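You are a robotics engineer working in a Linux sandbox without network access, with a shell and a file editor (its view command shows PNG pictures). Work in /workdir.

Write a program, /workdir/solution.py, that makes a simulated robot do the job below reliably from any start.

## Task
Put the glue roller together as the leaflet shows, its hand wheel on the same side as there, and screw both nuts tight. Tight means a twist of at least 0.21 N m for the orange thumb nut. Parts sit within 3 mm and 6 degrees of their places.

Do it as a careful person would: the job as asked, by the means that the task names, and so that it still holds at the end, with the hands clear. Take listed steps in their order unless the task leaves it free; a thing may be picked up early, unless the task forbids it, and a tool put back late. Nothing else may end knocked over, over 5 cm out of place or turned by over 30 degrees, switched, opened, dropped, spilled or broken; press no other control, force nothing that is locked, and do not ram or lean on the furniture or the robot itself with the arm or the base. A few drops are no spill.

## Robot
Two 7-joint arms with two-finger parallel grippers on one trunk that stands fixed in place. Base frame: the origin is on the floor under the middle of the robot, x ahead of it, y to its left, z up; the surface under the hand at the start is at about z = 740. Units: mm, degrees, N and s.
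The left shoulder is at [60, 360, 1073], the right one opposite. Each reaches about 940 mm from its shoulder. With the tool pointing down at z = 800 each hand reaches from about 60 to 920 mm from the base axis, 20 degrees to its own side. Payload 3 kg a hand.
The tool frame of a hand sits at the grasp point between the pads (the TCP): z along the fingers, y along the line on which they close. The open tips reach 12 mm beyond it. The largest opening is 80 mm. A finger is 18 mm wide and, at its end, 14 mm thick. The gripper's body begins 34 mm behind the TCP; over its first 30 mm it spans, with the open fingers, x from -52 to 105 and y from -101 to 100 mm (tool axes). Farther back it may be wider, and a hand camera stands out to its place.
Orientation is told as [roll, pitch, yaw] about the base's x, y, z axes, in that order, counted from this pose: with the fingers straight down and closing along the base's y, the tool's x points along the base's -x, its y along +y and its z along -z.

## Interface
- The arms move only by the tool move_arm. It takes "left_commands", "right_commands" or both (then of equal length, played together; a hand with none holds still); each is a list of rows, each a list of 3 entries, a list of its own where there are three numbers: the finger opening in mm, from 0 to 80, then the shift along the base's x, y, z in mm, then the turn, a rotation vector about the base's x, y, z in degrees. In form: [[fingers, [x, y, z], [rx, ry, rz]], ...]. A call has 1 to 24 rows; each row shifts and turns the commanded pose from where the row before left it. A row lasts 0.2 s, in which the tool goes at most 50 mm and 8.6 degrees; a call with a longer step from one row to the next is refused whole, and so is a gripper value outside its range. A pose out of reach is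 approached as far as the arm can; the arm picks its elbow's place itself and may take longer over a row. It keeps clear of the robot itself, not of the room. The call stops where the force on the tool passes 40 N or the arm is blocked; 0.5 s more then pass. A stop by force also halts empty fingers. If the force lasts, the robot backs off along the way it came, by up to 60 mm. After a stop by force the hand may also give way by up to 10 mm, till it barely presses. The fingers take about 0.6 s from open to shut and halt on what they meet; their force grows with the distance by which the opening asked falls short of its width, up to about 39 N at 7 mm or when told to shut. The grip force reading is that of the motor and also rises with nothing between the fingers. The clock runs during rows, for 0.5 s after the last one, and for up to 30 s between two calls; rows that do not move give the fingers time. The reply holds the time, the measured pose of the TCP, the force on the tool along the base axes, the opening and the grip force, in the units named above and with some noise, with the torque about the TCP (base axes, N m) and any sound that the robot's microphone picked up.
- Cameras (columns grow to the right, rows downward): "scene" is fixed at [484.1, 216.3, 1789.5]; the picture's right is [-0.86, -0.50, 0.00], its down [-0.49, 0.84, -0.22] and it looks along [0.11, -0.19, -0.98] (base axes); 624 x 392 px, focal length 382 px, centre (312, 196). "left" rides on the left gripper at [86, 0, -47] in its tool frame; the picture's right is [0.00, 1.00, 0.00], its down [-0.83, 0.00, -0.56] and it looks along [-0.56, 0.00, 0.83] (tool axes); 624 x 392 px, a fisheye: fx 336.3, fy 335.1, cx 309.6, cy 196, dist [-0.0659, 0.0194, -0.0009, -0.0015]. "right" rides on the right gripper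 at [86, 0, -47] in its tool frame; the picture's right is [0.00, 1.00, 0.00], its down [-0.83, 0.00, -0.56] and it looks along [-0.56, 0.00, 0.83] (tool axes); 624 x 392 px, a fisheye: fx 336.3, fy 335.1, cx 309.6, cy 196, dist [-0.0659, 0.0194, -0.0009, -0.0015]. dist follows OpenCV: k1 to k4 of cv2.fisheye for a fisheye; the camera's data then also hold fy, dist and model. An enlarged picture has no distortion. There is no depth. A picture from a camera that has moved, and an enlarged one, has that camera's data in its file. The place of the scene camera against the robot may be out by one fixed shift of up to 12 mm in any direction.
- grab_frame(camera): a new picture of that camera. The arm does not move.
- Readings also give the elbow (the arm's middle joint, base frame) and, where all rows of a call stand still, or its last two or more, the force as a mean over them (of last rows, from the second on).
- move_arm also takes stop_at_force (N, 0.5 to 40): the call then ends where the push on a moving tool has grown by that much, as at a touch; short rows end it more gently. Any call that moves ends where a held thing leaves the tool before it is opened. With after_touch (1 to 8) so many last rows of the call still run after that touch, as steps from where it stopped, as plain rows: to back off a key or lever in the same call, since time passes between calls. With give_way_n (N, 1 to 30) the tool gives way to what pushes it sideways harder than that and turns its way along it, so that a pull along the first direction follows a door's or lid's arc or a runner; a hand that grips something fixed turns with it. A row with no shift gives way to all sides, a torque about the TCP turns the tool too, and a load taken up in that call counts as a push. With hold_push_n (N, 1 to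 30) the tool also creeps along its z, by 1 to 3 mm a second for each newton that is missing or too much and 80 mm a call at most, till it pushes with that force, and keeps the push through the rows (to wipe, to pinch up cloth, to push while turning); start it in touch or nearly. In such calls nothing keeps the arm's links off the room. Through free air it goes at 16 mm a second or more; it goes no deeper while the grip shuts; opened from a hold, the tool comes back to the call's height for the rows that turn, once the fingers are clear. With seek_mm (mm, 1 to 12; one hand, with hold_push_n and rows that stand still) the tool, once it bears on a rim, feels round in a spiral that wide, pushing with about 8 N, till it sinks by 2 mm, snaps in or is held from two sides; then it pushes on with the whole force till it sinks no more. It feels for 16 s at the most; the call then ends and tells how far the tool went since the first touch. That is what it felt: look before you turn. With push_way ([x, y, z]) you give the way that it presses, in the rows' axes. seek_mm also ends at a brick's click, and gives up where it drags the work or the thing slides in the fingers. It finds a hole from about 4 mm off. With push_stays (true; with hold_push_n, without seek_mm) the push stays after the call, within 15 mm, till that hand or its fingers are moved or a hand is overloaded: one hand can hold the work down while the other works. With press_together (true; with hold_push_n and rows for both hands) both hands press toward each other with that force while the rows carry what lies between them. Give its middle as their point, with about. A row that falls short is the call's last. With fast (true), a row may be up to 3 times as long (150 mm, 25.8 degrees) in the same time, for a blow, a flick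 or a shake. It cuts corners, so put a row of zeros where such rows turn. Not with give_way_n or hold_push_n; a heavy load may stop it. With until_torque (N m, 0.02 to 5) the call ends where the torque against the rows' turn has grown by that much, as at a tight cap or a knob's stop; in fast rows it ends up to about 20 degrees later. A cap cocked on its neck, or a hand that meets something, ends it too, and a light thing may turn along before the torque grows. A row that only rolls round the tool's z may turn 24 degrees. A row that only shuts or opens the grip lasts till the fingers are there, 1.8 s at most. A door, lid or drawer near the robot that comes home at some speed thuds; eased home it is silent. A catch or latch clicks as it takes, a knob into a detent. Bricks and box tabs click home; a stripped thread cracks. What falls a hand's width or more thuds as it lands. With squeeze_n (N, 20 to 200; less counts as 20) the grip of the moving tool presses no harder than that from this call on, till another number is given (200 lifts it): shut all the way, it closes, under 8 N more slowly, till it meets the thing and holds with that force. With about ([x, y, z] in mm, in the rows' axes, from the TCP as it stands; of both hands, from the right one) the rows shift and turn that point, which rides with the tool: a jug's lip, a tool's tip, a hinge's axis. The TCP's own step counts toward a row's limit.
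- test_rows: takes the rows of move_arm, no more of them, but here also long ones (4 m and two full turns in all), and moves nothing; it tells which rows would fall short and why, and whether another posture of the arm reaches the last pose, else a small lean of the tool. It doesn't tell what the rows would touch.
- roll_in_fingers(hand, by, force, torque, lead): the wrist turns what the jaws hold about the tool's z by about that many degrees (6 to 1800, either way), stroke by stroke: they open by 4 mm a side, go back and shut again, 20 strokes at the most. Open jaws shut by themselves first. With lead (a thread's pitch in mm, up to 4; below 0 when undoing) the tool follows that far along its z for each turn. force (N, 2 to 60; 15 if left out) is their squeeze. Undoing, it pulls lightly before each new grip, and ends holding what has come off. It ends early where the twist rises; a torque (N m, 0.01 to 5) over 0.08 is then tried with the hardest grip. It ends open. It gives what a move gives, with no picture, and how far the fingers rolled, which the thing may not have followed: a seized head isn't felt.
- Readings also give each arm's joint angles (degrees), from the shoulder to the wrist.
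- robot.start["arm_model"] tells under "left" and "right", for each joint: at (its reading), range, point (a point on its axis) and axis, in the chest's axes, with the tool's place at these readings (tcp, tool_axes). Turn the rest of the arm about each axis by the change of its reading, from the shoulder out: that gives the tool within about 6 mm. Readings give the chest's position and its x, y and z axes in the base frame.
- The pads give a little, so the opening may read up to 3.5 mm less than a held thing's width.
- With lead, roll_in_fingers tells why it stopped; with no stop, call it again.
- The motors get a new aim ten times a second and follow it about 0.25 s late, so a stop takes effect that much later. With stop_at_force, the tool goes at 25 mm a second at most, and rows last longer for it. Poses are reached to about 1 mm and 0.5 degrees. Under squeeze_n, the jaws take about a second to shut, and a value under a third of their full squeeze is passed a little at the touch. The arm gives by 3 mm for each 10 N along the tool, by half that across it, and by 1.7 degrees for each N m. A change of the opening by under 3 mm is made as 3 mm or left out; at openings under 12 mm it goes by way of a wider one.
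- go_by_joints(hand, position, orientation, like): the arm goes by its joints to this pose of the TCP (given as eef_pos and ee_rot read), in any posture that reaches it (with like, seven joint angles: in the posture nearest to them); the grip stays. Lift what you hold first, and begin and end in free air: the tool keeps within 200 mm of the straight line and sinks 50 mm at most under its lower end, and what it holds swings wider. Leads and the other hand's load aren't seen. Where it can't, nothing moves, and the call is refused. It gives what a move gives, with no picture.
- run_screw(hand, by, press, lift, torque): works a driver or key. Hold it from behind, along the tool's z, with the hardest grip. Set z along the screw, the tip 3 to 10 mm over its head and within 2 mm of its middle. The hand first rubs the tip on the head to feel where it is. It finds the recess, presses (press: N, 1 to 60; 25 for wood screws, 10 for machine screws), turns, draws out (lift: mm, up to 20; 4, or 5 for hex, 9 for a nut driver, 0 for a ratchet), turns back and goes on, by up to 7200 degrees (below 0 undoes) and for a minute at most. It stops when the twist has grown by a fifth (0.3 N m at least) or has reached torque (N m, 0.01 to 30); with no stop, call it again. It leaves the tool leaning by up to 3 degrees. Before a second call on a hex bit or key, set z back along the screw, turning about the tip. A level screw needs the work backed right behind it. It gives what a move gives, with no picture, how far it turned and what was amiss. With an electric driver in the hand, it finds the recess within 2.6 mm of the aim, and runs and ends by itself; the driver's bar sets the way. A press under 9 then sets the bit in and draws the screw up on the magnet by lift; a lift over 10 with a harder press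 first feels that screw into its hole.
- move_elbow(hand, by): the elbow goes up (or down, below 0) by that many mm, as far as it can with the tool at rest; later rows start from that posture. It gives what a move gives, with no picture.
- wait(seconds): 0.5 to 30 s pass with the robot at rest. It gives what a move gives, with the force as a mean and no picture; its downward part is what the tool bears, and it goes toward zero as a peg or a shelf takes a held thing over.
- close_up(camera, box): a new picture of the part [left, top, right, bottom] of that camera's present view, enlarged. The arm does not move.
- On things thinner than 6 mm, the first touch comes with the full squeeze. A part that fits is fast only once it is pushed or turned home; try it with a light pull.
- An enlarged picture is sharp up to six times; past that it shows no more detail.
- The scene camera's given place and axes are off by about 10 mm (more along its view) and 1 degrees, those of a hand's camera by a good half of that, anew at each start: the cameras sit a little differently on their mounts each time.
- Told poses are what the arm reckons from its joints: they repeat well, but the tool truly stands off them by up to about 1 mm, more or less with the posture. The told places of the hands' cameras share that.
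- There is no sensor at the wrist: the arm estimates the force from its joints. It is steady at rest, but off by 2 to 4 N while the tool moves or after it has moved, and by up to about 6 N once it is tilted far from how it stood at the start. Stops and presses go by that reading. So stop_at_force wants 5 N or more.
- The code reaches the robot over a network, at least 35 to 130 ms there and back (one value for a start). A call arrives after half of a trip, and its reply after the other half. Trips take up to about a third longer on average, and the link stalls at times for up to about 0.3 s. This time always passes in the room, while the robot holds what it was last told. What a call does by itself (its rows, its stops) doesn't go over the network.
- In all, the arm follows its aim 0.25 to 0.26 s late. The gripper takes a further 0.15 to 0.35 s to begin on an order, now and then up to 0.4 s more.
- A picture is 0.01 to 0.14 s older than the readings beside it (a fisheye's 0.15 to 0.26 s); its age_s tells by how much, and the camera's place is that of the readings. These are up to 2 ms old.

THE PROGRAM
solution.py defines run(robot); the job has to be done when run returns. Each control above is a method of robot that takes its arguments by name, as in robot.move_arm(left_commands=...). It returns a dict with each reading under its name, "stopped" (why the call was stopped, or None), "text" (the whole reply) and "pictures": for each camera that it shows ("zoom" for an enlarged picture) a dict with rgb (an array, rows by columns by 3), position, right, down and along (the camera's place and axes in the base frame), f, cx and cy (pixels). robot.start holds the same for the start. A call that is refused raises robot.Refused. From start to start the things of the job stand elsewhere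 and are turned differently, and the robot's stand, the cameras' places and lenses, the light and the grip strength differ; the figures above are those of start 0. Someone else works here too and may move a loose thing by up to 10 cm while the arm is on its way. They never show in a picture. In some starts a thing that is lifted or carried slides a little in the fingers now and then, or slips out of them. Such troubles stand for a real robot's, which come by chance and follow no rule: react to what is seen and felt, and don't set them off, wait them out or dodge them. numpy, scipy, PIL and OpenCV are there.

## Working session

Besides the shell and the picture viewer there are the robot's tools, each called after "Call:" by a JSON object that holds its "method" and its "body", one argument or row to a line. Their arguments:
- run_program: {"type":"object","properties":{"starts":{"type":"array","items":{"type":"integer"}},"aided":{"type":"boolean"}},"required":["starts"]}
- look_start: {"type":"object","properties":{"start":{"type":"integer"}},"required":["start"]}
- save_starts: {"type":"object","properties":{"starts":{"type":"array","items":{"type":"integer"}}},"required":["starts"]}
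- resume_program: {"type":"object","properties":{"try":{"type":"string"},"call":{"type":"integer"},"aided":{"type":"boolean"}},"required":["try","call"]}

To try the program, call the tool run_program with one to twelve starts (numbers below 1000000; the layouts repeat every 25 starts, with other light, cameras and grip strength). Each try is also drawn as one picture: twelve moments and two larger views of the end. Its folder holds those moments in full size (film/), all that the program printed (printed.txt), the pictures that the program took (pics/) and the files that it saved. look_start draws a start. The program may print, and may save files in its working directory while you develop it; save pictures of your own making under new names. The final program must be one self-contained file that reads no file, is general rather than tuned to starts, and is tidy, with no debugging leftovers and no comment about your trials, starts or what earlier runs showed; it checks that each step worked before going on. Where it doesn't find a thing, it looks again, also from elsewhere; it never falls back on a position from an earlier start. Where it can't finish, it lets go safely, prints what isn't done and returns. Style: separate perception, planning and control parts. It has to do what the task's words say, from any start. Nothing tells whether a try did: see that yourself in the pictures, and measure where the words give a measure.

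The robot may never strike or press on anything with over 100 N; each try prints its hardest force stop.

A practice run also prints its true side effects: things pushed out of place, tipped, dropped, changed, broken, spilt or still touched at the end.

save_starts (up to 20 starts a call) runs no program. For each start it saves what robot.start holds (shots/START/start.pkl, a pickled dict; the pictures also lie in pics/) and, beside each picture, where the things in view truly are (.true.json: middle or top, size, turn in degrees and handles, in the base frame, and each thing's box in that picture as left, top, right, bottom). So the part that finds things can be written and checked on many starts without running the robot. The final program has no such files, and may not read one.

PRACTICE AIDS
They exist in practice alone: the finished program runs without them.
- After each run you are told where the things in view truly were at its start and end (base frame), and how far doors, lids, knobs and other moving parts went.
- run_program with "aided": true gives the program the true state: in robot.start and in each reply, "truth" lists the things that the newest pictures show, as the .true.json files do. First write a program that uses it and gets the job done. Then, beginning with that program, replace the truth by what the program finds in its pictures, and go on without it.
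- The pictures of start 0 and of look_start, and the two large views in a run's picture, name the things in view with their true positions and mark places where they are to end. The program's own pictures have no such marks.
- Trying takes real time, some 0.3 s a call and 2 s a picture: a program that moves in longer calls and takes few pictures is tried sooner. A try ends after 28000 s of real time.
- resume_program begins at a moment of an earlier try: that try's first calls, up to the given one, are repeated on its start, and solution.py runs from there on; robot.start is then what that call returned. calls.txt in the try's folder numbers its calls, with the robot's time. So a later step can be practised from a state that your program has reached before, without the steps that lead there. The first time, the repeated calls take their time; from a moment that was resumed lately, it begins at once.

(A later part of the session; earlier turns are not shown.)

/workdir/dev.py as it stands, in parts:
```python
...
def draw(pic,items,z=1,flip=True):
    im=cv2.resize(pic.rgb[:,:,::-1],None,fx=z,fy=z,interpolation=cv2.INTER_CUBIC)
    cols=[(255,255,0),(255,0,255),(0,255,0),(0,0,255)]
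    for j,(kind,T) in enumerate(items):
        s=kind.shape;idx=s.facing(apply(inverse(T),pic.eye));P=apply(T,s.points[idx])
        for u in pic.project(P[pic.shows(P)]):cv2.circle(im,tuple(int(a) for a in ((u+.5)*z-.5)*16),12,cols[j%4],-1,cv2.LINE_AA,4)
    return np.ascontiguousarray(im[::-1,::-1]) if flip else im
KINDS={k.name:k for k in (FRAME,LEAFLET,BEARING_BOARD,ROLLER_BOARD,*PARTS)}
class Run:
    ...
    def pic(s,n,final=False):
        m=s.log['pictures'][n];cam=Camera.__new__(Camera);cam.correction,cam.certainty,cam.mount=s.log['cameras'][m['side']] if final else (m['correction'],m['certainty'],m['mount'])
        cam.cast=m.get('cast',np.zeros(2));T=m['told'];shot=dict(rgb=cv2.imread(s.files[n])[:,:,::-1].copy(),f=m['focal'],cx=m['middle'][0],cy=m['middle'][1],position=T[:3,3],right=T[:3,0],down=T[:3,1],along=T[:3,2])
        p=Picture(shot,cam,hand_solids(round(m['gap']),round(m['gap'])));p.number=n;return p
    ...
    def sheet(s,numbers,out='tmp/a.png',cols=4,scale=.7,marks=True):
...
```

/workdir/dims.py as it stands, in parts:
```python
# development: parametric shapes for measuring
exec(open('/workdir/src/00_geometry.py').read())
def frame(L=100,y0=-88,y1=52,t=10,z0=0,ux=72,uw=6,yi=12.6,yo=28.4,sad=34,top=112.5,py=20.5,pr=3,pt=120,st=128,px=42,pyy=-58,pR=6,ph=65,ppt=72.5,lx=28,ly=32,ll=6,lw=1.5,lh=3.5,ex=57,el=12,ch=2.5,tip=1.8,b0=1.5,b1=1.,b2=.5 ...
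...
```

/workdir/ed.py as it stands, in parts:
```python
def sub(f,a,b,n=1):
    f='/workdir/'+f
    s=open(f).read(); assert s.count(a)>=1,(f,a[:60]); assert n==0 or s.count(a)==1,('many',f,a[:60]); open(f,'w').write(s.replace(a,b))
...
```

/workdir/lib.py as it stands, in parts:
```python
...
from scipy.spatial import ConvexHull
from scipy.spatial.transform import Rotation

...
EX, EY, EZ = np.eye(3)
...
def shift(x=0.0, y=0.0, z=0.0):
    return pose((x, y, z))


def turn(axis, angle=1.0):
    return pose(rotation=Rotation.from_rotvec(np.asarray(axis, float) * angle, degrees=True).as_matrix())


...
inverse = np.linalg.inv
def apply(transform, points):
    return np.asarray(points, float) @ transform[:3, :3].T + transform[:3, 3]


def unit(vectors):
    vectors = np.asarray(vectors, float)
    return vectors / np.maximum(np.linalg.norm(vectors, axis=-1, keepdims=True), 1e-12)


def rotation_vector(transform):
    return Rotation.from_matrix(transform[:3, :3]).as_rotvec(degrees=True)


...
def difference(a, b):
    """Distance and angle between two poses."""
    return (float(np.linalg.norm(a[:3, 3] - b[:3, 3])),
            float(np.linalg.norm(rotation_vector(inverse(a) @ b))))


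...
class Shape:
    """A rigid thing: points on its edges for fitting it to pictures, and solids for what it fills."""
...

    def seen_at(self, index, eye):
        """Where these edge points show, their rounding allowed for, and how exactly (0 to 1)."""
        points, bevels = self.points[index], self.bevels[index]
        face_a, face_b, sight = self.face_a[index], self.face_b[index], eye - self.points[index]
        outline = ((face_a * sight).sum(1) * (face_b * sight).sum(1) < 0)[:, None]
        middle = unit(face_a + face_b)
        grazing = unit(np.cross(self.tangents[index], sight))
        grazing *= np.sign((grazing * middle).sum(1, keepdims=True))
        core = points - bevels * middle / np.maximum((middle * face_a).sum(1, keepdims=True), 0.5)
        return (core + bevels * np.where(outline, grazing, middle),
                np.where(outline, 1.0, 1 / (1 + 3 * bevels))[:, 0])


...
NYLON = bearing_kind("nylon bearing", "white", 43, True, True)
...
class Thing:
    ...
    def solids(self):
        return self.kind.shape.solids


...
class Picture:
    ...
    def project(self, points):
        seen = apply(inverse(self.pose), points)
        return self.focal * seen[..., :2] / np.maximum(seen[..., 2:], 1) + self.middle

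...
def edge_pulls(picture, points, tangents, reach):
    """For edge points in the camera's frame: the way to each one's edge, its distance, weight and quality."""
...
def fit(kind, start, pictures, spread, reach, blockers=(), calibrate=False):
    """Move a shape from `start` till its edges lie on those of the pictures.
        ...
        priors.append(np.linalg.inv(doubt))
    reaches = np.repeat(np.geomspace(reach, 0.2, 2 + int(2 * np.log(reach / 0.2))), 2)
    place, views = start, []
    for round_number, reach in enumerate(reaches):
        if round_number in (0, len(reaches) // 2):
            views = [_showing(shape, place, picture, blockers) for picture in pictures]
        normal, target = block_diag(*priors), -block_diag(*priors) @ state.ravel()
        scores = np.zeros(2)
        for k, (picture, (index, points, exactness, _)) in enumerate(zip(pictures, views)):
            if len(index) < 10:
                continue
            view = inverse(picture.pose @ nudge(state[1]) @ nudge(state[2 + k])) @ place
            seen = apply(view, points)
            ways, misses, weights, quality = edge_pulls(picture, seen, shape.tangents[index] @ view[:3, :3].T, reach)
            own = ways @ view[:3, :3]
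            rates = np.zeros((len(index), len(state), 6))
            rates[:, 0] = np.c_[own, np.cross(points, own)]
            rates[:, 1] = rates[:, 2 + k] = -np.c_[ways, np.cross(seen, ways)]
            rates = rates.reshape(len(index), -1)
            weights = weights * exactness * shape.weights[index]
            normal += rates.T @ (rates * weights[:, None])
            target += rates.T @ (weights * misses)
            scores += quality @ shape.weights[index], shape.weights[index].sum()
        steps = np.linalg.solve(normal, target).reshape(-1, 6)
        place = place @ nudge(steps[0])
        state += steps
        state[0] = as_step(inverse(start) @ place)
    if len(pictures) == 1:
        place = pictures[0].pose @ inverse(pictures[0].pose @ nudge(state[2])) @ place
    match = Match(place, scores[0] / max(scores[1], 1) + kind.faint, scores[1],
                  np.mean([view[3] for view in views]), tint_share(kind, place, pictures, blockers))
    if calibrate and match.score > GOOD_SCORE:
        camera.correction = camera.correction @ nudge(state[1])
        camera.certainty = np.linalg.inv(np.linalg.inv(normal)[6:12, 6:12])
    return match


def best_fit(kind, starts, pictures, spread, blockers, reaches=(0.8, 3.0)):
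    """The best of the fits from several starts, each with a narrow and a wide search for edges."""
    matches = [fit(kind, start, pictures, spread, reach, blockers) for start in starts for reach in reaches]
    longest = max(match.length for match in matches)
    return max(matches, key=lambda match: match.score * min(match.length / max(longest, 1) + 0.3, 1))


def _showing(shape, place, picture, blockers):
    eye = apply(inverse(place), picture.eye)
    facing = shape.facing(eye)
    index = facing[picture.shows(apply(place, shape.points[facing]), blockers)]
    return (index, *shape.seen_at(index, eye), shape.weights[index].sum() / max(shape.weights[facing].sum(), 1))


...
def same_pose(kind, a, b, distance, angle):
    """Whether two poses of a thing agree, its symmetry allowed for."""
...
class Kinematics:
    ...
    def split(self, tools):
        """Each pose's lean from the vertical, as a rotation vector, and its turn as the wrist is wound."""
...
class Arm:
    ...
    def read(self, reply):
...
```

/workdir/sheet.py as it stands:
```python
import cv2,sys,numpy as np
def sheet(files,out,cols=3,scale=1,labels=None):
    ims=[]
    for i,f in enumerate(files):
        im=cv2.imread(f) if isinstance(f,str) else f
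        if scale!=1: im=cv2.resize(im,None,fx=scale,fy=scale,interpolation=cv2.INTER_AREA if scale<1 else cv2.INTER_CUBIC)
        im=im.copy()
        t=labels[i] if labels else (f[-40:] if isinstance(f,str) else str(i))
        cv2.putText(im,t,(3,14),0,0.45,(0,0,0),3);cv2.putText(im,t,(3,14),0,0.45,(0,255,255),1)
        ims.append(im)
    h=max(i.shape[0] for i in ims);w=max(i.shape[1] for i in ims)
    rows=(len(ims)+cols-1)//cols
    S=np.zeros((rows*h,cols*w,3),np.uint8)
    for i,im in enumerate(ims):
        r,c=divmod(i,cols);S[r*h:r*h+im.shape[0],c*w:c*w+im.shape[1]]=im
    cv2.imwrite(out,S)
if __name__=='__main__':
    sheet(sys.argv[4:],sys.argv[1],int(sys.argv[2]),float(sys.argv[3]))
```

```bash
cd /workdir && cat dev.py | head -70; grep -E "^(47[0-9]|48[5-8]|55[0-9]) " runs/046_start316/moves.txt | cut -c1-230;  awk -F'[][ ]+' '$2>=432 && $2<=447' runs/046_start316/log.txt | cut -c1-230
```

```text
import pickle,time,sys,glob,json
from lib import *
from sheet import sheet
np.set_printoptions(precision=2,suppress=True,linewidth=170)
def rpy(T): return Rotation.from_matrix(T[:3,:3]).as_euler('xyz',degrees=True)
def show(T): return f'{T[:3,3]} {rpy(T)}'
def draw(pic,items,z=1,flip=True):
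    im=cv2.resize(pic.rgb[:,:,::-1],None,fx=z,fy=z,interpolation=cv2.INTER_CUBIC)
    cols=[(255,255,0),(255,0,255),(0,255,0),(0,0,255)]
    for j,(kind,T) in enumerate(items):
        s=kind.shape;idx=s.facing(apply(inverse(T),pic.eye));P=apply(T,s.points[idx])
        for u in pic.project(P[pic.shows(P)]):cv2.circle(im,tuple(int(a) for a in ((u+.5)*z-.5)*16),12,cols[j%4],-1,cv2.LINE_AA,4)
    return np.ascontiguousarray(im[::-1,::-1]) if flip else im
KINDS={k.name:k for k in (FRAME,LEAFLET,BEARING_BOARD,ROLLER_BOARD,*PARTS)}
class Run:
    def __init__(s,name):
        s.dir=(glob.glob(f'/workdir/runs/{name}') or sorted(glob.glob(f'/workdir/runs/{name}*')))[-1] if not str(name).startswith('/') else name
        s.log=pickle.load(open(s.dir+'/log.pkl','rb'));s.files=sorted(glob.glob(s.dir+'/pics/*_zoom.png'),key=lambda f:int(f.split('/')[-1].split('_')[0]))
        s.files=s.files[len(s.files)-len(s.log['pictures']):];s.start=int(s.dir.split('start')[-1].split('_')[0]);s.events=s.log['events']
    def pic(s,n,final=False):
        m=s.log['pictures'][n];cam=Camera.__new__(Camera);cam.correction,cam.certainty,cam.mount=s.log['cameras'][m['side']] if final else (m['correction'],m['certainty'],m['mount'])
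        cam.cast=m.get('cast',np.zeros(2));T=m['told'];shot=dict(rgb=cv2.imread(s.files[n])[:,:,::-1].copy(),f=m['focal'],cx=m['middle'][0],cy=m['middle'][1],position=T[:3,3],right=T[:3,0],down=T[:3,1],along=T[:3,2])
        p=Picture(shot,cam,hand_solids(round(m['gap']),round(m['gap'])));p.number=n;return p
    def things(s): return [Thing(KINDS[n],T,STEPS[k] if k is not None else None) for n,T,k in s.log['things']]
    def sheet(s,numbers,out='tmp/a.png',cols=4,scale=.7,marks=True):
        ims=[];labels=[]
        for n in numbers:
            ev=[e for e in s.events if n in e['pictures'] and 'kind' in e] if marks else []
            best={}
            for e in ev:
                if e['kind'] not in best or len(e['pictures'])<=2:best[e['kind']]=e
            ims.append(draw(s.pic(n),[(KINDS[e['kind']],e['pose']) for e in best.values()]));labels.append(f'{n} '+' '.join(f"{e['kind'][:6]} {e['score']:.2f}" for e in best.values()))
        sheet(ims,out,cols,scale,labels)
470 r 8 [  0.    0.  -38.7] [ 0.  0. -0.] open 0 {'stop_at_force': 12.0} | at [691.5 -96.6 897.6] lag [ 0.1  0.2 -0.2] [-0.  -0.3 -0.1] F [ 3.  -1.  -0.1] M [0.2 0.3 0.1] 0.07 gap 18.7 q [  10   57   19   56   -6   95 -158] 
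473 r 8 [ 0.  0. -7.] [ 0.  0. -0.] open 0 {'stop_at_force': 7.0} | at [691.5 -96.9 890.1] lag [ 0.1 -0.1 -0.7] [-0.  -0.3 -0.1] F [ 3.2 -1.5  0.2] M [0.3 0.2 0.1] 0.13 gap 18.7 q [  10   58   19   56   -6   94 -158] 
474 r 13 [  0.   -0.5 -49.2] [ 0.  0. -0.] open 0 {'stop_at_force': 14.0} | at [692.1 -96.8 887.6] lag [ 0.7  0.5 46. ] [ 0.  -0.1 -0.2] F [ 2.6 -1.1  0.6] M [ 0.3  0.1 -0.1] -0.06 gap 18.7 q [  10   58   19   55   -6   94 -158] s
475 r 12 [ -0.7  -0.5 -46. ] [-0.   0.1  0.2] open 0 {'stop_at_force': 14.0} | at [692.1 -96.7 887.4] lag [ 0.7  0.6 45.8] [ 0.  -0.1 -0.1] F [ 4.  -1.8  1.2] M [ 0.4  0.3 -0.2] -0.19 gap 18.7 q [  10   58   19   55   -6   94 -158
476 r 4 [-0.6  0.1 10.5] [-0.1 -0.2 -0.1] open 0 {'stop_at_force': 20.0} | at [691.5 -96.6 897.8] lag [ 0.   0.  -0.1] [ 0.1  0.1 -0. ] F [ 2.7 -1.1 -1. ] M [ 0.3  0.2 -0.1] -0.15 gap 18.7 q [  10   57   19   56   -6   95 -158] 
477 r 3 [ 1.1 -0.5 38.7] [0.3 0.1 0.1] open 0 {} | at [691.9 -97.  936.5] lag [-0.7  0.1  0. ] [-0.3 -0.  -0.1] F [ 2.5 -1.7 -0.1] M [ 0.4  0.2 -0.2] -0.23 gap 18.7 q [  10   56   19   53   -6   99 -158] 
485 r 8 [ 0.  0. -7.] [ 0.  0. -0.] open 0 {'stop_at_force': 9.5} | at [691.7 -97.5 890.5] lag [-0.6 -0.4 -0. ] [ 0.   0.  -0.1] F [ 1.4 -1.5  0.7] M [0.4 0.1 0.1] 0.1 gap 18.7 q [  10   58   19   56   -6   94 -158] 
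486 r 13 [  0.   -0.7 -48.9] [ 0.  0. -0.] open 0 {'stop_at_force': 14.0} | at [692.5 -97.3 887.1] lag [ 0.2  0.5 45.5] [ 0.1  0.3 -0.1] F [ 3.7 -1.8  0.3] M [0.4 0.2 0. ] 0.02 gap 18.7 q [  10   58   19   55   -6   94 -158] stopp
487 r 12 [ -0.2  -0.5 -45.5] [-0.1 -0.3  0.1] open 0 {'stop_at_force': 14.0} | at [693.  -97.  886.5] lag [ 0.7  0.8 44.9] [ 0.1 -0.2 -0.1] F [ 4.5 -1.5  0. ] M [ 0.3  0.3 -0.1] -0.06 gap 18.7 q [  10   58   19   56   -7   93 -158
488 r 4 [-1.4  0.  10.9] [-0.   0.2 -0. ] open 0 {'stop_at_force': 20.0} | at [690.4 -97.2 897.6] lag [-1.2 -0.2  0.2] [ 0.  -0.2  0. ] F [ 3.3 -1.9 -0.8] M [ 0.3  0.3 -0.3] -0.31 gap 18.7 q [   9   56   20   57   -6   94 -158] 
552 r 4 [ -0.7   0.5 -15.1] [-0.1  0.  -0.1] open 37 {'stop_at_force': 12.0} | at [ 697.9 -302.7  803.1] lag [-0.3  0.5  0.6] [ 0.2 -0.1  0.1] F [ 4.6 -2.4  3.5] M [0.1 0.3 0.3] 0.26 gap 36.7 q [-6 50 -3 92 64 75 39] 
553 r 5 [  0.   0. -21.] [ 0.  0. -0.] open 37 {'stop_at_force': 12.0} | at [ 697.4 -303.5  781. ] lag [-0.8 -0.3 -0.5] [ 0.2 -0.1  0.1] F [ 3.6 -1.2  1.9] M [0.1 0.3 0.2] 0.19 gap 36.7 q [-7 52 -2 91 65 74 38] 
554 r 3 [ 0.  0. -4.] [ 0.  0. -0.] open 37 {'stop_at_force': 7.0} | at [ 697.8 -303.2  777.6] lag [-0.4 -0.   0.1] [ 0.1 -0.1  0.1] F [ 5.  -2.2  2.2] M [0.1 0.4 0.1] 0.13 gap 36.7 q [-7 53 -2 90 65 74 37] 
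555 r 1 [0 0 0] [0 0 0] open 0 {} | at [ 697.8 -303.2  777.5] lag [-0.4 -0.  -0. ] [-0.4 -0.1  0.1] F [ 4.7 -1.9  1.4] M [0.2 0.4 0.2] 0.18 gap 18.7 q [-6 52 -3 91 64 74 37] 
556 r 4 [0. 0. 6.] [ 0.  0. -0.] open 0 {} | at [ 697.6 -303.3  783.6] lag [-0.6 -0.1  0.1] [-0.4 -0.1  0.1] F [ 4.8 -1.9  0.2] M [0.3 0.5 0. ] 0.01 gap 18.7 q [-6 52 -3 91 64 74 38] 
557 r 4 [ 0.  0. 34.] [0. 0. 0.] open 0 {} | at [ 697.3 -302.9  817.5] lag [-0.9  0.3 -0. ] [-0.4 -0.1  0.1] F [ 4.7 -2.2  0.1] M [ 0.2  0.4 -0. ] -0.03 gap 18.7 q [-5 47 -4 94 65 75 39] 
[432 730s r502] lower -> 63.4 left 0.3 F[ 0.6 -1.8  2.6]
[437 737s r506]   best frame p[111] 0.77 seen 0.37 tint 1.00 [677.1 -25.6 740.3] [  0.1  -0.  -86.7] n1 moved [0.1 0.6 0.3] [ 0.1 -0.   0.1]
[437 737s r506]   best nylon bearing p[111] 0.77 seen 0.76 tint 0.75 [672.4  46.7 814.2] [  0.   -0.2 -86.9] n14 moved [-0.4 -0.4  0.4] [-0.1 -0.2 -0.2]
[437 737s r506] inspect -> nylon bearing True 0.77
[437 737s r506] STATE step4 rss 291
[437 737s r507] take nylon bearing [ 835.  -187.3  769.5] right w19 tcp[  0.   -3.5 -19.8] lean 10 open 37 cost 0.7+0.7
[443 748s r513]   best nylon bearing p[112] 0.68 seen 1.00 tint 1.00 [ 835.  -187.1  770. ] [179.7   0.   51.3] n1 moved [ 0.1 -0.1 -0.5] [-0.3 -0.   0.1]
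[447 753s r516] take -> gap 18.7 F[ 0.3 -1.7  0. ] M[ 0.2 -0.1  0.2] tcp[ -0.4  -3.7 -19.8]
```

```bash
cd /workdir && cat > tmp/v.py <<'EOF'
from dev import *
r=Run('046_start316'); r.sheet([112,113,114,118,120,124],cols=3,scale=0.8)
EOF
./py tmp/v.py
```

```text
(no output)
```

View /workdir/tmp/a.png

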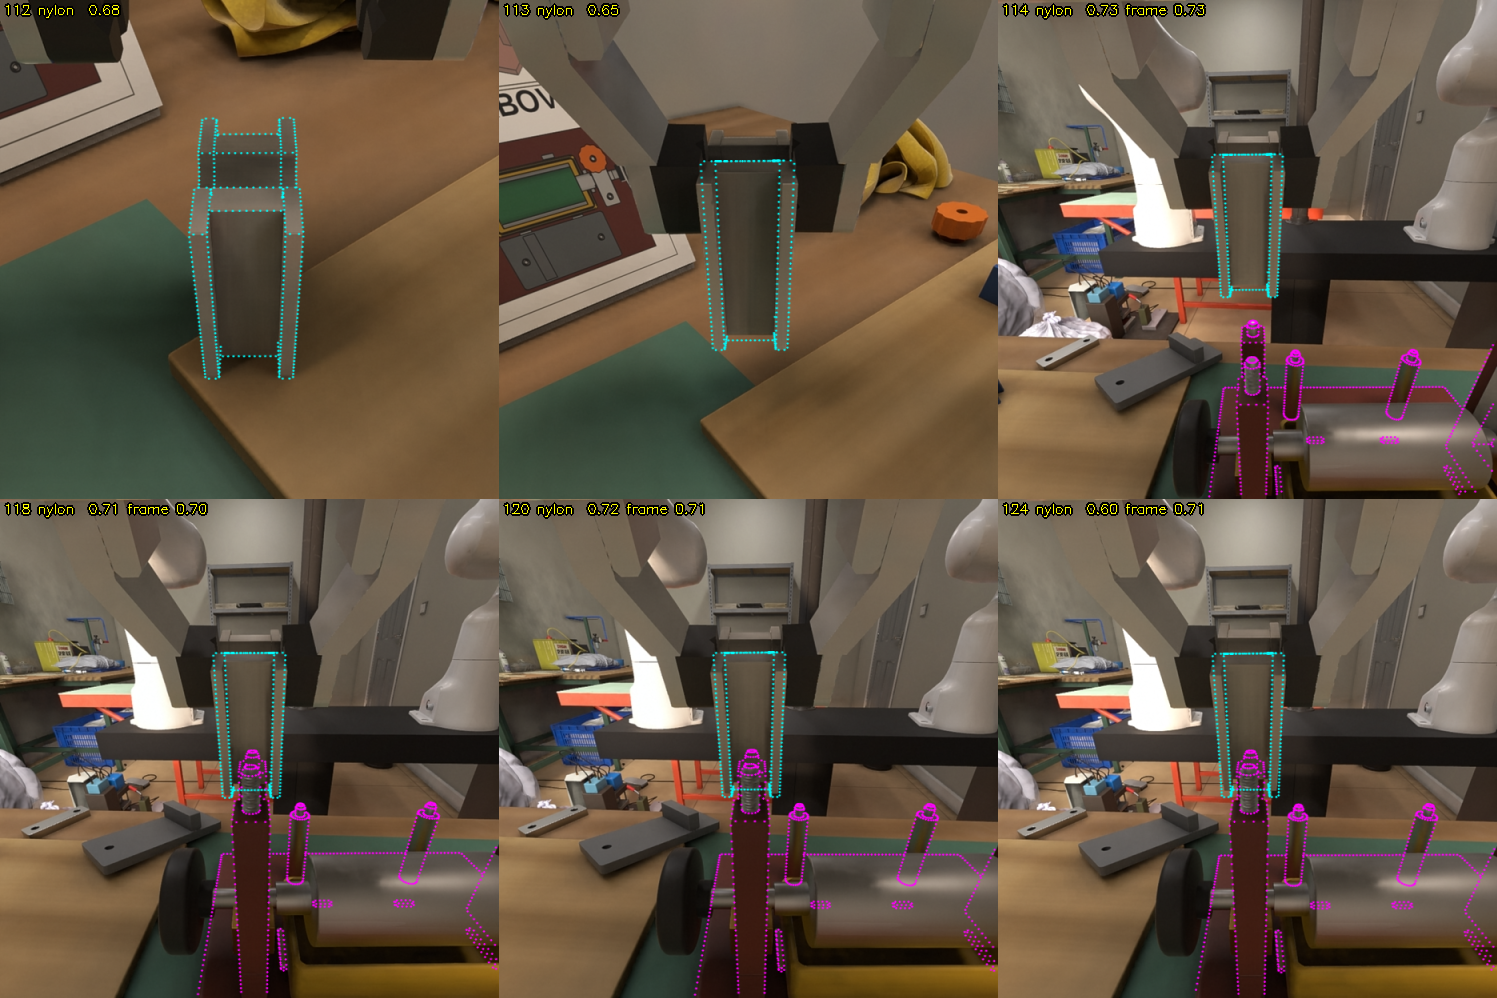

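```bash
cd /workdir && cat > tmp/v.py <<'EOF'
from dev import *
r=Run('046_start316')
ev=[e for e in r.events if e.get('kind')=='nylon bearing' and e['pictures']==[113]]
p0=r.pic(113)
true=inverse(p0.tool)@ev[0]['pose']; wrong=inverse(p0.tool)@ev[1]['pose']
spread=np.r_[2,2,2,3,.25,.25]
ims=[]
for n in (113,114,115,118,120,124):
    p=r.pic(n)
    out=[]
    for T in (true,wrong):
        m=best_fit(NYLON,[p.tool@T],[p],spread,[])
        d=inverse(p.tool@true)@m.pose
        out.append(f'{m.score:.2f} L{m.length:.0f} ev {m.evidence:.0f} {d[:3,3]} {rotation_vector(d)[0]:.1f}')
        if n in (113,118): ims.append(draw(p,[(NYLON,m.pose)],1.5)[100:700,200:750])
    print(n,' | '.join(out))
for n in (113,118): ims.append(draw(r.pic(n),[],1.5)[100:700,200:750])
sheet(ims,'tmp/a.png',3,0.9,['']*6)
EOF
./py tmp/v.py
```

```text
113 0.55 L337 ev 85 [-0.02 -0.02 -0.01] -0.0 | 0.65 L320 ev 113 [-0.03  2.8   3.63] 17.4
114 0.75 L336 ev 150 [-0.02 -0.24 -0.04] -0.1 | 0.74 L305 ev 134 [-0.08  2.37  3.52] 17.4
115 0.76 L334 ev 155 [-0.11 -0.2  -0.03] 0.0 | 0.74 L303 ev 133 [-0.18  2.13  3.42] 17.4
118 0.75 L336 ev 150 [-0.03 -0.21 -0.03] -0.1 | 0.72 L304 ev 129 [-0.13  1.38  3.21] 17.4
120 0.72 L339 ev 142 [-0.02  0.33 -0.28] -2.0 | 0.71 L304 ev 124 [-0.08  1.62  3.3 ] 17.4
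124 0.71 L340 ev 139 [-0.11  1.27 -0.7 ] -5.3 | 0.60 L320 ev 96 [-0.09  2.21  3.55] 17.4
```

View /workdir/tmp/a.png

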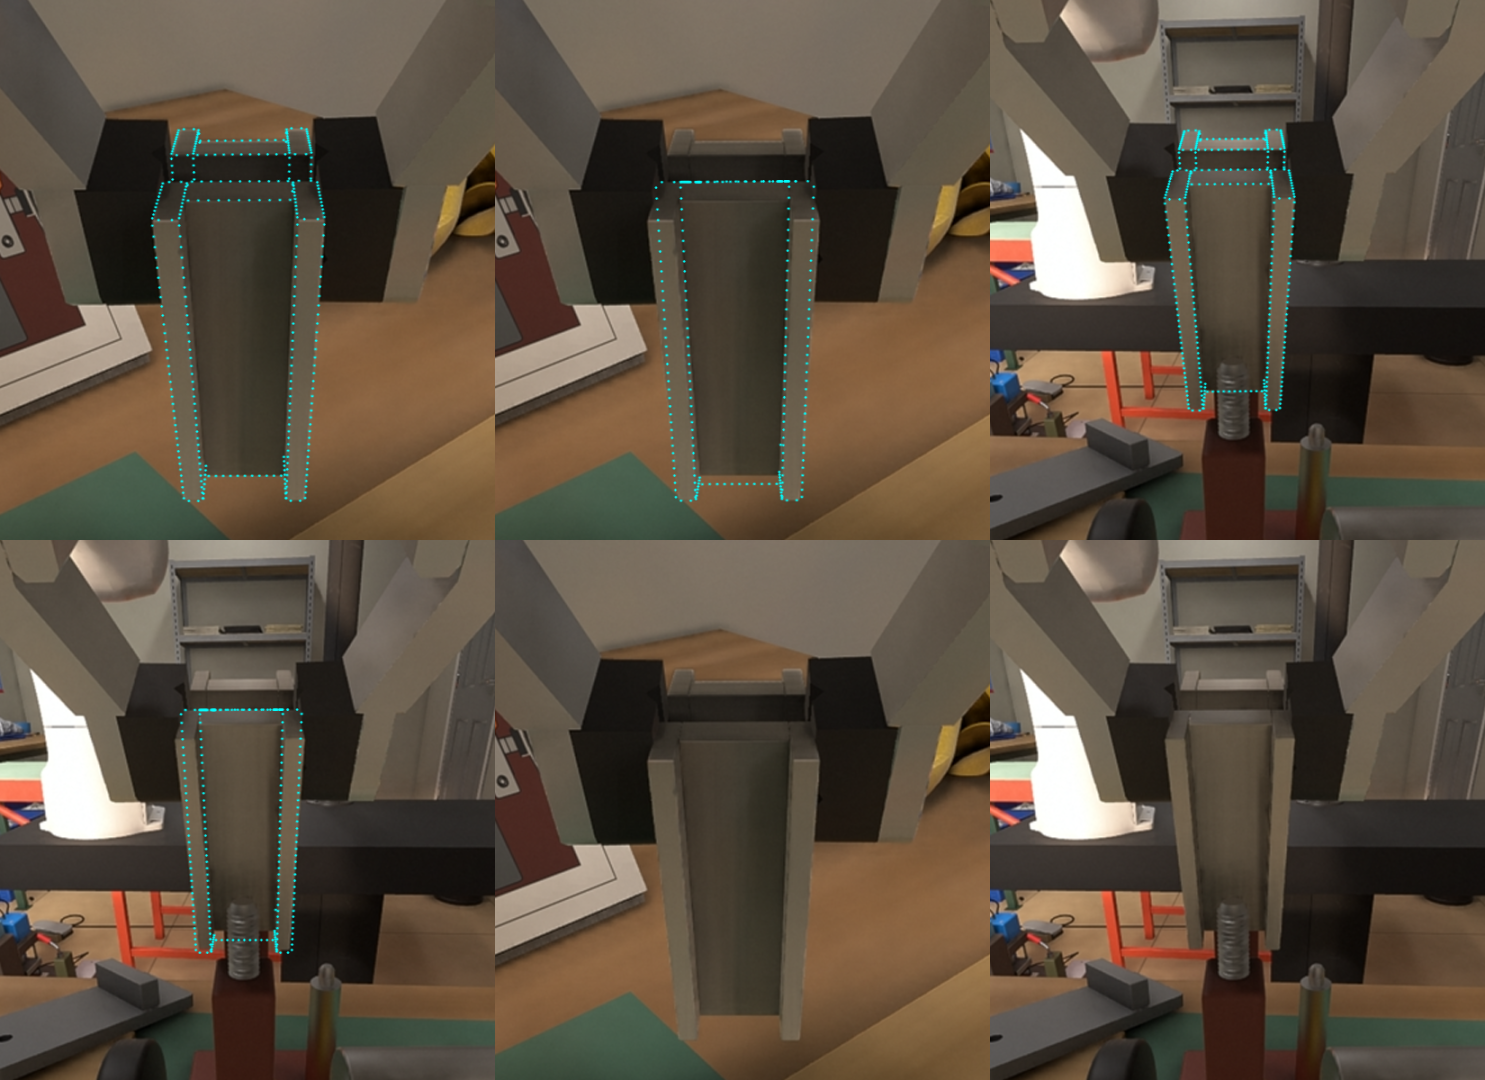

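```bash
cd /workdir && cat > tmp/crowd.py <<'EOF'
from dev import *
import lib, collections
from scipy.spatial import KDTree
def scored(kind, place, p, blockers=()):
    shape=kind.shape
    index, points, exact, _ = lib._showing(shape, place, p, blockers)
    if len(index)<10: return (0,1),(0,1)
    view=inverse(p.pose)@place; seen=apply(view,points)
    q=edge_pulls(p, seen, shape.tangents[index]@view[:3,:3].T, 0.2)[3]
    w=shape.weights[index]
    s=unit(seen)*np.linalg.norm(seen,axis=1).mean()
    d=np.linalg.norm(s[:,None]-s[None],axis=-1)
    crowd=np.maximum(np.maximum(1-d/shape.spacing,0)@w,1)
    w2=w/crowd
    return (q@w/w.sum()+kind.faint,w.sum()),(q@w2/w2.sum()+kind.faint,w2.sum())
out=[]
for d in sorted(glob.glob('runs/046*')+glob.glob('runs/038*'))[int(sys.argv[1])::2]:
    r=Run(d.split('/')[-1]); seenp=set()
    ev=[e for e in r.events if e['what']=='best' and e['kind'] not in('frame',) and len(e['pictures'])==1]
    last=None
    for e in ev:
        n=e['pictures'][0]; m=r.log['pictures'][n]; kind=KINDS[e['kind']]
        if n in seenp or abs(m['radius']-kind.shape.radius-25)>0.01 or e['score']<0.5 or kind.shape.radius>45: continue
        seenp.add(n); p=r.pic(n); in_hand=inverse(p.tool)@e['pose']
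        spread=np.r_[2.,2,2,np.where(np.abs(inverse(in_hand)[:3,1])>.7,3,.25)]
        starts=[p.tool@shift(x,0,z)@turn(EY,a)@in_hand for x,z,a in itertools.product((0,-5,5),(0,5,10),(0,-10,10,-22,22))]
        ms=[fit(kind,s,[p],spread,2.0) for s in starts]
        far=[m for m in ms if not same_pose(kind,m.pose,e['pose'],2,4)]
        out.append((d[5:],n,kind.name,scored(kind,e['pose'],p),[scored(kind,m.pose,p) for m in far]))
pickle.dump(out,open(f'tmp/crowd{sys.argv[1]}.pkl','wb'))
EOF
(./py tmp/crowd.py 0 & ./py tmp/crowd.py 1; wait); cat > tmp/crowd2.py <<'EOF'
import pickle,numpy as np,collections
out=pickle.load(open('tmp/crowd0.pkl','rb'))+pickle.load(open('tmp/crowd1.pkl','rb'))
by=collections.defaultdict(list)
for d,n,k,t,f in out:
    row=[]
    for j in (0,1):
        L=max([t[j][1]]+[x[j][1] for x in f])
        for crit in (lambda x:x[0]*min(x[1]/L+.3,1), lambda x:(x[0]-.3)*x[1]/L, lambda x:x[0]*x[1]/L):
            row.append(crit(t[j])-max([crit(x[j]) for x in f],default=0))
    by[k].append(row+[t[0][0],t[1][0]])
    if min(row)<0.02: print(d,n,k,np.round(row,2),np.round([t[0][0],t[1][0]],2))
for k,v in by.items():
    v=np.array(v);print(k,len(v),'p5',np.percentile(v,5,axis=0).round(2),'med',np.median(v,0).round(2))
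EOF
python3 tmp/crowd2.py
```

```text
038_start209 105 nylon bearing [0.13 0.05 0.   0.07 0.05 0.04] [0.77 0.8 ]
038_start219 121 blue cap [ 0.03 -0.01 -0.03 -0.08 -0.04 -0.09] [0.74 0.72]
038_start221 125 blue cap [-0.04  0.02  0.03 -0.04 -0.05 -0.06] [0.57 0.64]
046_start310 111 nylon bearing [0.15 0.07 0.01 0.22 0.21 0.2 ] [0.77 0.81]
046_start316 113 nylon bearing [-0.04  0.03  0.1   0.09  0.1   0.11] [0.55 0.61]
046_start323 130 bridge bar [0.08 0.03 0.01 0.08 0.05 0.04] [0.61 0.6 ]
038_start202 115 blue cap [ 0.04 -0.02 -0.09  0.01  0.01 -0.02] [0.81 0.86]
038_start218 95 nylon bearing [-0.09 -0.    0.01  0.05  0.06  0.07] [0.57 0.65]
038_start218 111 blue cap [ 0.01 -0.03 -0.05 -0.04 -0.02 -0.04] [0.65 0.61]
046_start301 102 nylon bearing [ 0.03  0.02 -0.09  0.03  0.02  0.02] [0.67 0.71]
046_start306 132 nylon bearing [ 0.04  0.01 -0.09  0.04  0.03  0.03] [0.66 0.7 ]
046_start313 80 bronze bearing [-0.    0.03  0.04  0.13  0.09  0.1 ] [0.63 0.75]
046_start313 124 blue cap [-0.12 -0.22 -0.34 -0.06 -0.04 -0.05] [0.73 0.73]
046_start324 99 nylon bearing [-0.02  0.01  0.01 -0.08 -0.13 -0.16] [0.77 0.74]
046_start324 142 blue cap [ 0.04 -0.01 -0.06  0.2   0.14  0.21] [0.67 0.71]
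046_start324 161 bridge bar [0.09 0.05 0.02 0.06 0.03 0.01] [0.8 0.8]
bronze bearing 41 p5 [0.07 0.08 0.06 0.15 0.14 0.16 0.66 0.7 ] med [0.2  0.19 0.19 0.24 0.23 0.23 0.77 0.8 ]
nylon bearing 49 p5 [-0.    0.02  0.    0.05  0.04  0.04  0.58  0.62] med [0.14 0.14 0.14 0.16 0.17 0.17 0.7  0.73]
blue cap 41 p5 [ 0.01 -0.02 -0.06 -0.04 -0.04 -0.05  0.61  0.68] med [0.18 0.16 0.18 0.22 0.2  0.2  0.73 0.77]
bridge bar 34 p5 [0.09 0.06 0.04 0.08 0.06 0.06 0.67 0.65] med [0.21 0.17 0.17 0.19 0.14 0.15 0.74 0.76]
thumb nut 39 p5 [0.27 0.25 0.26 0.35 0.29 0.28 0.68 0.68] med [0.47 0.39 0.38 0.47 0.4  0.39 0.75 0.76]
```

```bash
cd /workdir && cat > tmp/v.py <<'EOF'
exec(open('tmp/crowd.py').read().split('out=[]')[0])
ims=[];labels=[]
for d,n in (('038_start219',121),('038_start221',125),('038_start218',111),('046_start313',124),('046_start324',99),('038_start202',115)):
    r=Run(d);p=r.pic(n);e=[e for e in r.events if e['pictures']==[n]][0];kind=KINDS[e['kind']];in_hand=inverse(p.tool)@e['pose']
    spread=np.r_[2.,2,2,np.where(np.abs(inverse(in_hand)[:3,1])>.7,3,.25)]
    starts=[p.tool@shift(x,0,z)@turn(EY,a)@in_hand for x,z,a in itertools.product((0,-5,5),(0,5,10),(0,-10,10,-22,22))]
    ms=[m for m in (fit(kind,s,[p],spread,2.0) for s in starts) if not same_pose(kind,m.pose,e['pose'],2,4)]
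    m=max(ms,key=lambda m:(lambda s:s[0]*min(s[1]/200+.3,1))(scored(kind,m.pose,p)[1]))
    for T in (e['pose'],m.pose):
        im=draw(p,[(kind,T)],1.2);c=(np.array(im.shape[1::-1])-p.project(apply(T,kind.shape.centre)[None])[0]*1.2).astype(int)
        ims.append(im[max(c[1]-200,0):c[1]+200,max(c[0]-180,0):c[0]+180]);labels.append(f'{n} {np.round(scored(kind,T,p),2).ravel().tolist()}')
    print(d,difference(m.pose,e['pose']))
sheet(ims,'tmp/a.png',4,1,labels)
EOF
./py tmp/v.py
```

```text
038_start219 (1.275792847442253, 4.213778861717169)
038_start221 (1.4872536449057927, 4.497442508182165)
038_start218 (1.2817371121548802, 6.263022138874072)
046_start313 (0.8836749279776516, 5.546310074075379)
046_start324 (0.734875805858146, 6.0750015469374405)
038_start202 (1.3050983294944791, 6.566466906539573)
```

View /workdir/tmp/a.png

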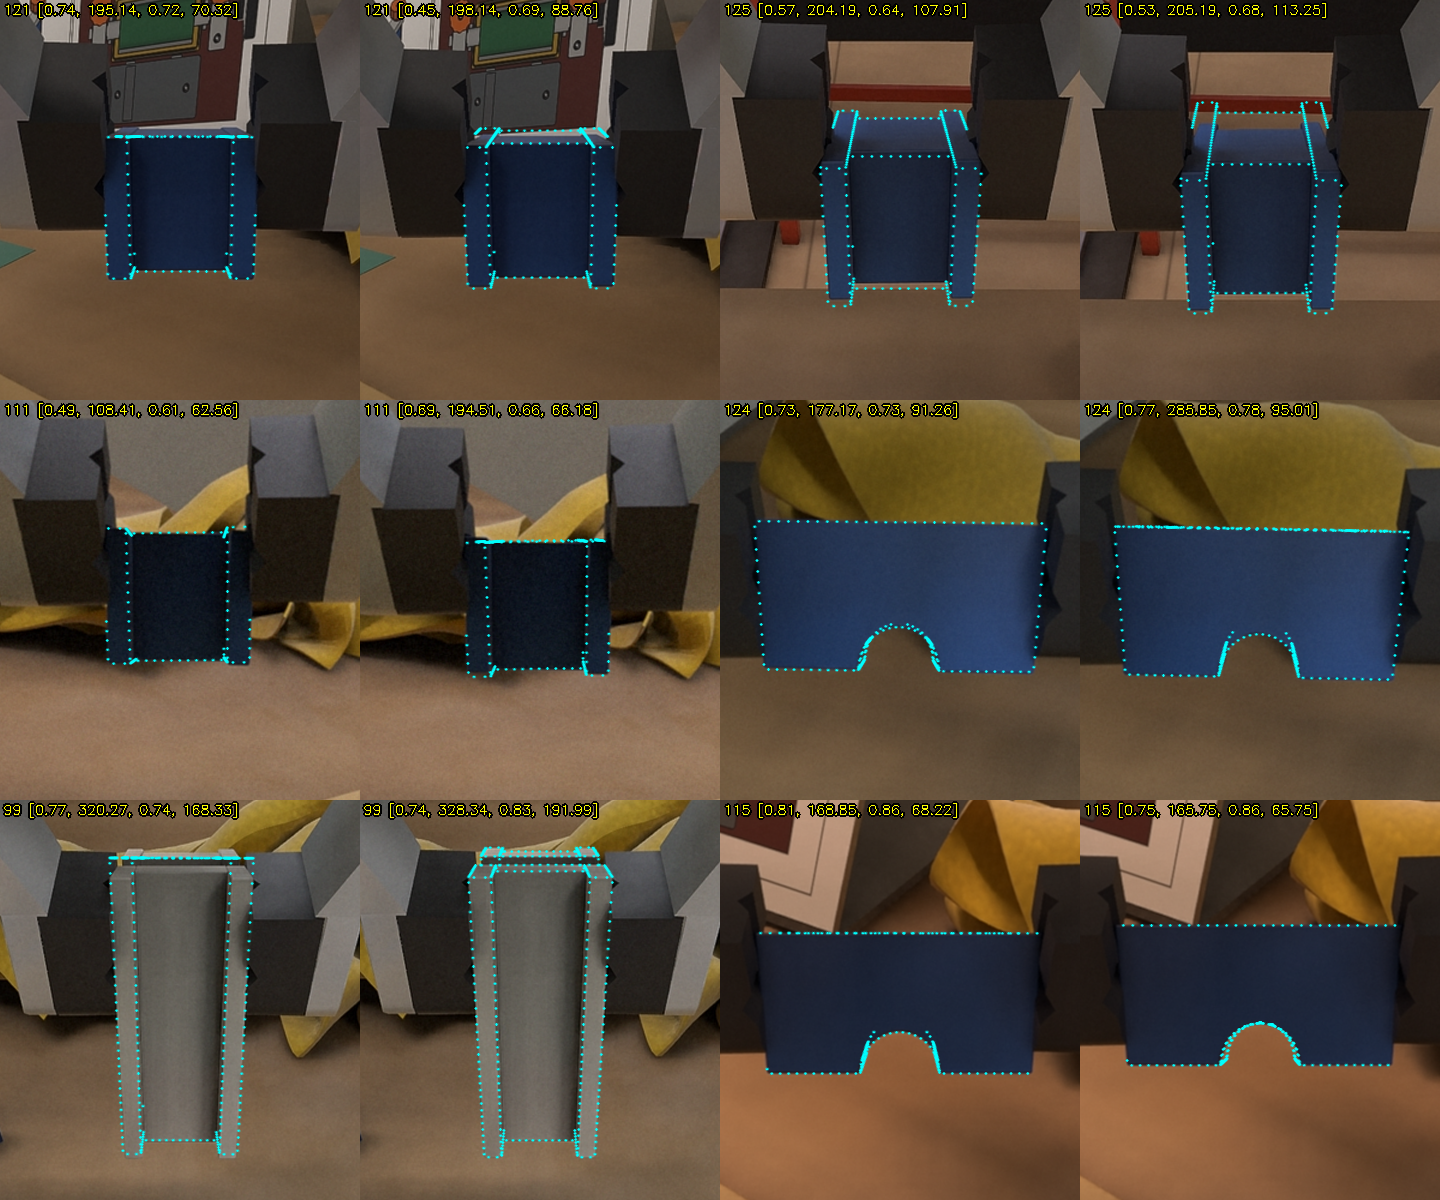

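```bash
cd /workdir && cp -r src tmp/src_046 && cp lib.py tmp/lib_old.py && cat > tmp/e.py <<'EOF'
from ed import *
f='src/20_perception.py'
sub(f,'''        for k, (picture, (index, points, exactness, _)) in enumerate(zip(pictures, views)):
            if len(index) < 10:''','''        for k, (picture, (index, points, exactness, lengths, _)) in enumerate(zip(pictures, views)):
            if len(index) < 10:''')
sub(f,'weights = weights * exactness * shape.weights[index]','weights = weights * exactness * lengths')
sub(f,'scores += quality @ shape.weights[index], shape.weights[index].sum()','scores += quality @ lengths, lengths.sum()')
sub(f,'np.mean([view[3] for view in views])','np.mean([view[-1] for view in views])')
sub(f,'''    return (index, *shape.seen_at(index, eye), shape.weights[index].sum() / max(shape.weights[facing].sum(), 1))
''','''    share = shape.weights[index].sum() / max(shape.weights[facing].sum(), 1)
    return (index, *shape.seen_at(index, eye), shape.seen_lengths(index, eye), share)
''')
f='src/00_geometry.py'
sub(f,'''    def seen_at(self, index, eye):''','''    def seen_lengths(self, index, eye):
        """How much edge each of these points stands for; edges that line up behind each other count once."""
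        sights = unit(self.points[index] - eye) * np.linalg.norm(self.centre - eye) / self.spacing
        crowds = np.maximum(1 - cdist(sights, sights), 0) @ self.weights[index]
        return self.weights[index] / np.maximum(crowds, 1)

    def seen_at(self, index, eye):''')
sub(f,'from scipy.spatial.transform import Rotation','from scipy.spatial.distance import cdist\nfrom scipy.spatial.transform import Rotation')
EOF
./py tmp/e.py && python3 build.py lib && cat > tmp/cmp2.py <<'EOF'
from dev import *
import lib,collections
def scored(kind, place, ps, blockers=()):
    shape=kind.shape;t=np.zeros((2,2))
    for p in ps:
        index, points, exact, w2, _ = lib._showing(shape, place, p, blockers)
        if len(index)<10: continue
        view=inverse(p.pose)@place; seen=apply(view,points)
        q=edge_pulls(p, seen, shape.tangents[index]@view[:3,:3].T, 0.2 if len(ps)==1 else 0.35)[3]
        w=shape.weights[index];t+=[(q@w,w.sum()),(q@w2,w2.sum())]
    return t[:,0]/np.maximum(t[:,1],1),t[1,1]/max(t[0,1],1)
by=collections.defaultdict(list)
for d in sorted(glob.glob('runs/046*')):
    r=Run(d.split('/')[-1])
    for e in r.events:
        if e['what'] in('best','search') and len(e['pictures'])<3 and e['seen']>0.6:
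            s,l=scored(KINDS[e['kind']],e['pose'],[r.pic(n) for n in e['pictures']])
            by[e['what'],e['kind'],int(np.digitize(e['score'],(.45,.6)))].append((s[1]-s[0],l))
for k in sorted(by):
    v=np.array(by[k]);print(k,len(v),np.percentile(v[:,0],(5,50,95)).round(2),'len',np.median(v[:,1]).round(2))
EOF
time ./py tmp/cmp2.py
```

```text
('best', 'blue cap', 1) 6 [0.06 0.1  0.14] len 0.59
('best', 'blue cap', 2) 99 [-0.01  0.02  0.1 ] len 0.63
('best', 'bridge bar', 1) 1 [0. 0. 0.] len 0.87
('best', 'bridge bar', 2) 103 [-0.02 -0.    0.02] len 0.71
('best', 'bronze bearing', 1) 1 [0.16 0.16 0.16] len 0.5
('best', 'bronze bearing', 2) 117 [0.01 0.03 0.06] len 0.65
('best', 'feed table', 1) 1 [-0.01 -0.01 -0.01] len 0.73
('best', 'feed table', 2) 41 [-0.01  0.01  0.03] len 0.76
('best', 'frame', 2) 62 [-0.    0.02  0.04] len 0.5
('best', 'glue trough', 1) 5 [-0.07  0.03  0.04] len 0.58
('best', 'glue trough', 2) 42 [-0.1  -0.01  0.02] len 0.66
('best', 'nylon bearing', 1) 7 [-0.02  0.03  0.06] len 0.67
('best', 'nylon bearing', 2) 129 [-0.06  0.03  0.07] len 0.67
('best', 'rubber roller', 2) 46 [-0.06 -0.02  0.03] len 0.73
('best', 'steel roller', 0) 1 [0.02 0.02 0.02] len 0.67
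('best', 'steel roller', 1) 1 [0.03 0.03 0.03] len 0.72
('best', 'steel roller', 2) 46 [-0.05 -0.01  0.06] len 0.67
('best', 'thumb nut', 0) 4 [-0.01 -0.    0.  ] len 0.71
('best', 'thumb nut', 2) 143 [-0.01  0.    0.03] len 0.69
('search', 'blue cap', 2) 23 [-0.    0.01  0.04] len 0.71
('search', 'bridge bar', 0) 8 [-0.26 -0.01  0.02] len 0.63
('search', 'bridge bar', 1) 3 [-0.11 -0.11 -0.03] len 0.56
('search', 'bridge bar', 2) 20 [-0.01  0.01  0.02] len 0.8
('search', 'bronze bearing', 0) 17 [-0.15 -0.06 -0.  ] len 0.56
('search', 'bronze bearing', 2) 21 [0.   0.01 0.04] len 0.67
('search', 'feed table', 0) 14 [-0.12 -0.05  0.01] len 0.58
('search', 'feed table', 2) 9 [0.01 0.02 0.03] len 0.75
('search', 'frame', 0) 2 [-0.04 -0.03 -0.02] len 0.44
('search', 'frame', 1) 2 [-0.04 -0.02 -0.01] len 0.48
('search', 'frame', 2) 185 [0.   0.02 0.04] len 0.51
('search', 'glue trough', 0) 22 [-0.15 -0.09  0.01] len 0.48
('search', 'glue trough', 1) 1 [-0.17 -0.17 -0.17] len 0.41
('search', 'glue trough', 2) 9 [-0.01  0.    0.01] len 0.78
('search', 'leaflet', 1) 2 [0.01 0.01 0.01] len 0.89
('search', 'leaflet', 2) 7 [0.   0.01 0.01] len 0.89
('search', 'nylon bearing', 0) 9 [-0.1  -0.03  0.01] len 0.61
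('search', 'nylon bearing', 2) 31 [0.01 0.03 0.05] len 0.63
('search', 'rubber roller', 2) 9 [0.02 0.03 0.04] len 0.73
('search', 'steel roller', 0) 26 [-0.05 -0.02  0.02] len 0.71
('search', 'steel roller', 2) 10 [0.01 0.02 0.04] len 0.73
('search', 'thumb nut', 0) 4 [-0.01  0.    0.01] len 0.6
('search', 'thumb nut', 2) 22 [0.02 0.03 0.05] len 0.64
real	0m36.657s
user	0m35.285s
sys	0m0.970s
```

```bash
cd /workdir && cat > tmp/cmp3.py <<'EOF'
from dev import *
import lib,collections
new=Shape.seen_lengths
modes={'old':lambda s,i,e:s.weights[i],'new':new,'new1.5':lambda s,i,e:1.5*new(s,i,e)}
by=collections.defaultdict(list)
for d in sorted(glob.glob('runs/046*')+glob.glob('runs/038*'))[int(sys.argv[1])::2]:
    r=Run(d.split('/')[-1]);groups=[];seenp=set()
    for e in r.events:
        if e['what']!='best' or e['kind']=='frame' or len(e['pictures'])!=1: continue
        n=e['pictures'][0];m=r.log['pictures'][n];kind=KINDS[e['kind']]
        if n in seenp: continue
        seenp.add(n)
        if abs(m['radius']-kind.shape.radius-25)<0.01: groups.append([e])
        elif m['radius']==75 and groups and groups[-1][0]['kind']==e['kind']: groups[-1].append(e)
    for g in groups:
        if len(g)<3 or min(e['score'] for e in g)<0.5: continue
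        kind=KINDS[g[0]['kind']];ps=[r.pic(e['pictures'][0]) for e in g[:4]]
        in_hand=inverse(ps[0].tool)@g[0]['start']
        spread=np.r_[2.,2,2,np.where(np.abs(inverse(in_hand)[:3,1])>.7,3,.25)]
        row=[]
        for name,f in modes.items():
            Shape.seen_lengths=f
            Ts=[inverse(p.tool)@best_fit(kind,[p.tool@in_hand],[p],spread,[]).pose for p in ps]
            C=[apply(T,kind.shape.solids.corners) for T in Ts]
            row+=[np.linalg.norm(C[2]-C[1],axis=1).max(),np.linalg.norm(C[0]-apply(in_hand,kind.shape.solids.corners),axis=1).max()]
        by[kind.name].append(row)
pickle.dump(dict(by),open(f'tmp/c3{sys.argv[1]}.pkl','wb'))
EOF
(./py tmp/cmp3.py 0 & ./py tmp/cmp3.py 1; wait); python3 - <<'EOF'
import pickle,numpy as np
a,b=(pickle.load(open(f'/workdir/tmp/c3{k}.pkl','rb')) for k in (0,1))
for k in a:
    v=np.array(a[k]+b[k]);print(f'{k:15s}',len(v),'scatter med',np.median(v[:,::2],0).round(2),'p90',np.percentile(v[:,::2],90,axis=0).round(2),'| vs gripped med',np.median(v[:,1::2],0).round(2),'p90',np.percentile(v[:,1::2],90,axis=0).round(2))
EOF
```

```text
glue trough     18 scatter med [0.76 0.82 0.8 ] p90 [1.17 1.39 1.38] | vs gripped med [1.02 1.07 1.08] p90 [1.58 1.51 1.53]
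bronze bearing  36 scatter med [0.15 0.16 0.16] p90 [0.53 0.31 0.33] | vs gripped med [0.59 0.59 0.6 ] p90 [1.01 0.98 0.99]
steel roller    17 scatter med [0.33 0.25 0.25] p90 [0.7  0.79 0.63] | vs gripped med [0.82 0.68 0.69] p90 [1.27 1.15 1.16]
nylon bearing   34 scatter med [0.15 0.15 0.15] p90 [0.25 0.29 0.29] | vs gripped med [0.76 0.73 0.74] p90 [1.05 1.02 1.03]
rubber roller   16 scatter med [0.18 0.16 0.17] p90 [1.1  0.75 0.74] | vs gripped med [0.86 0.9  0.9 ] p90 [1.04 1.07 1.08]
blue cap        31 scatter med [0.22 0.2  0.22] p90 [0.7  0.58 0.74] | vs gripped med [0.86 0.85 0.86] p90 [1.26 1.24 1.26]
bridge bar      32 scatter med [0.2  0.2  0.22] p90 [0.66 0.54 0.55] | vs gripped med [0.87 0.85 0.87] p90 [1.6  1.43 1.52]
thumb nut       32 scatter med [0.1  0.1  0.11] p90 [0.25 0.19 0.24] | vs gripped med [0.66 0.66 0.67] p90 [1.09 1.07 1.08]
feed table      15 scatter med [0.31 0.27 0.28] p90 [2.42 3.31 2.82] | vs gripped med [0.67 0.65 0.66] p90 [1.11 1.09 1.1 ]
```

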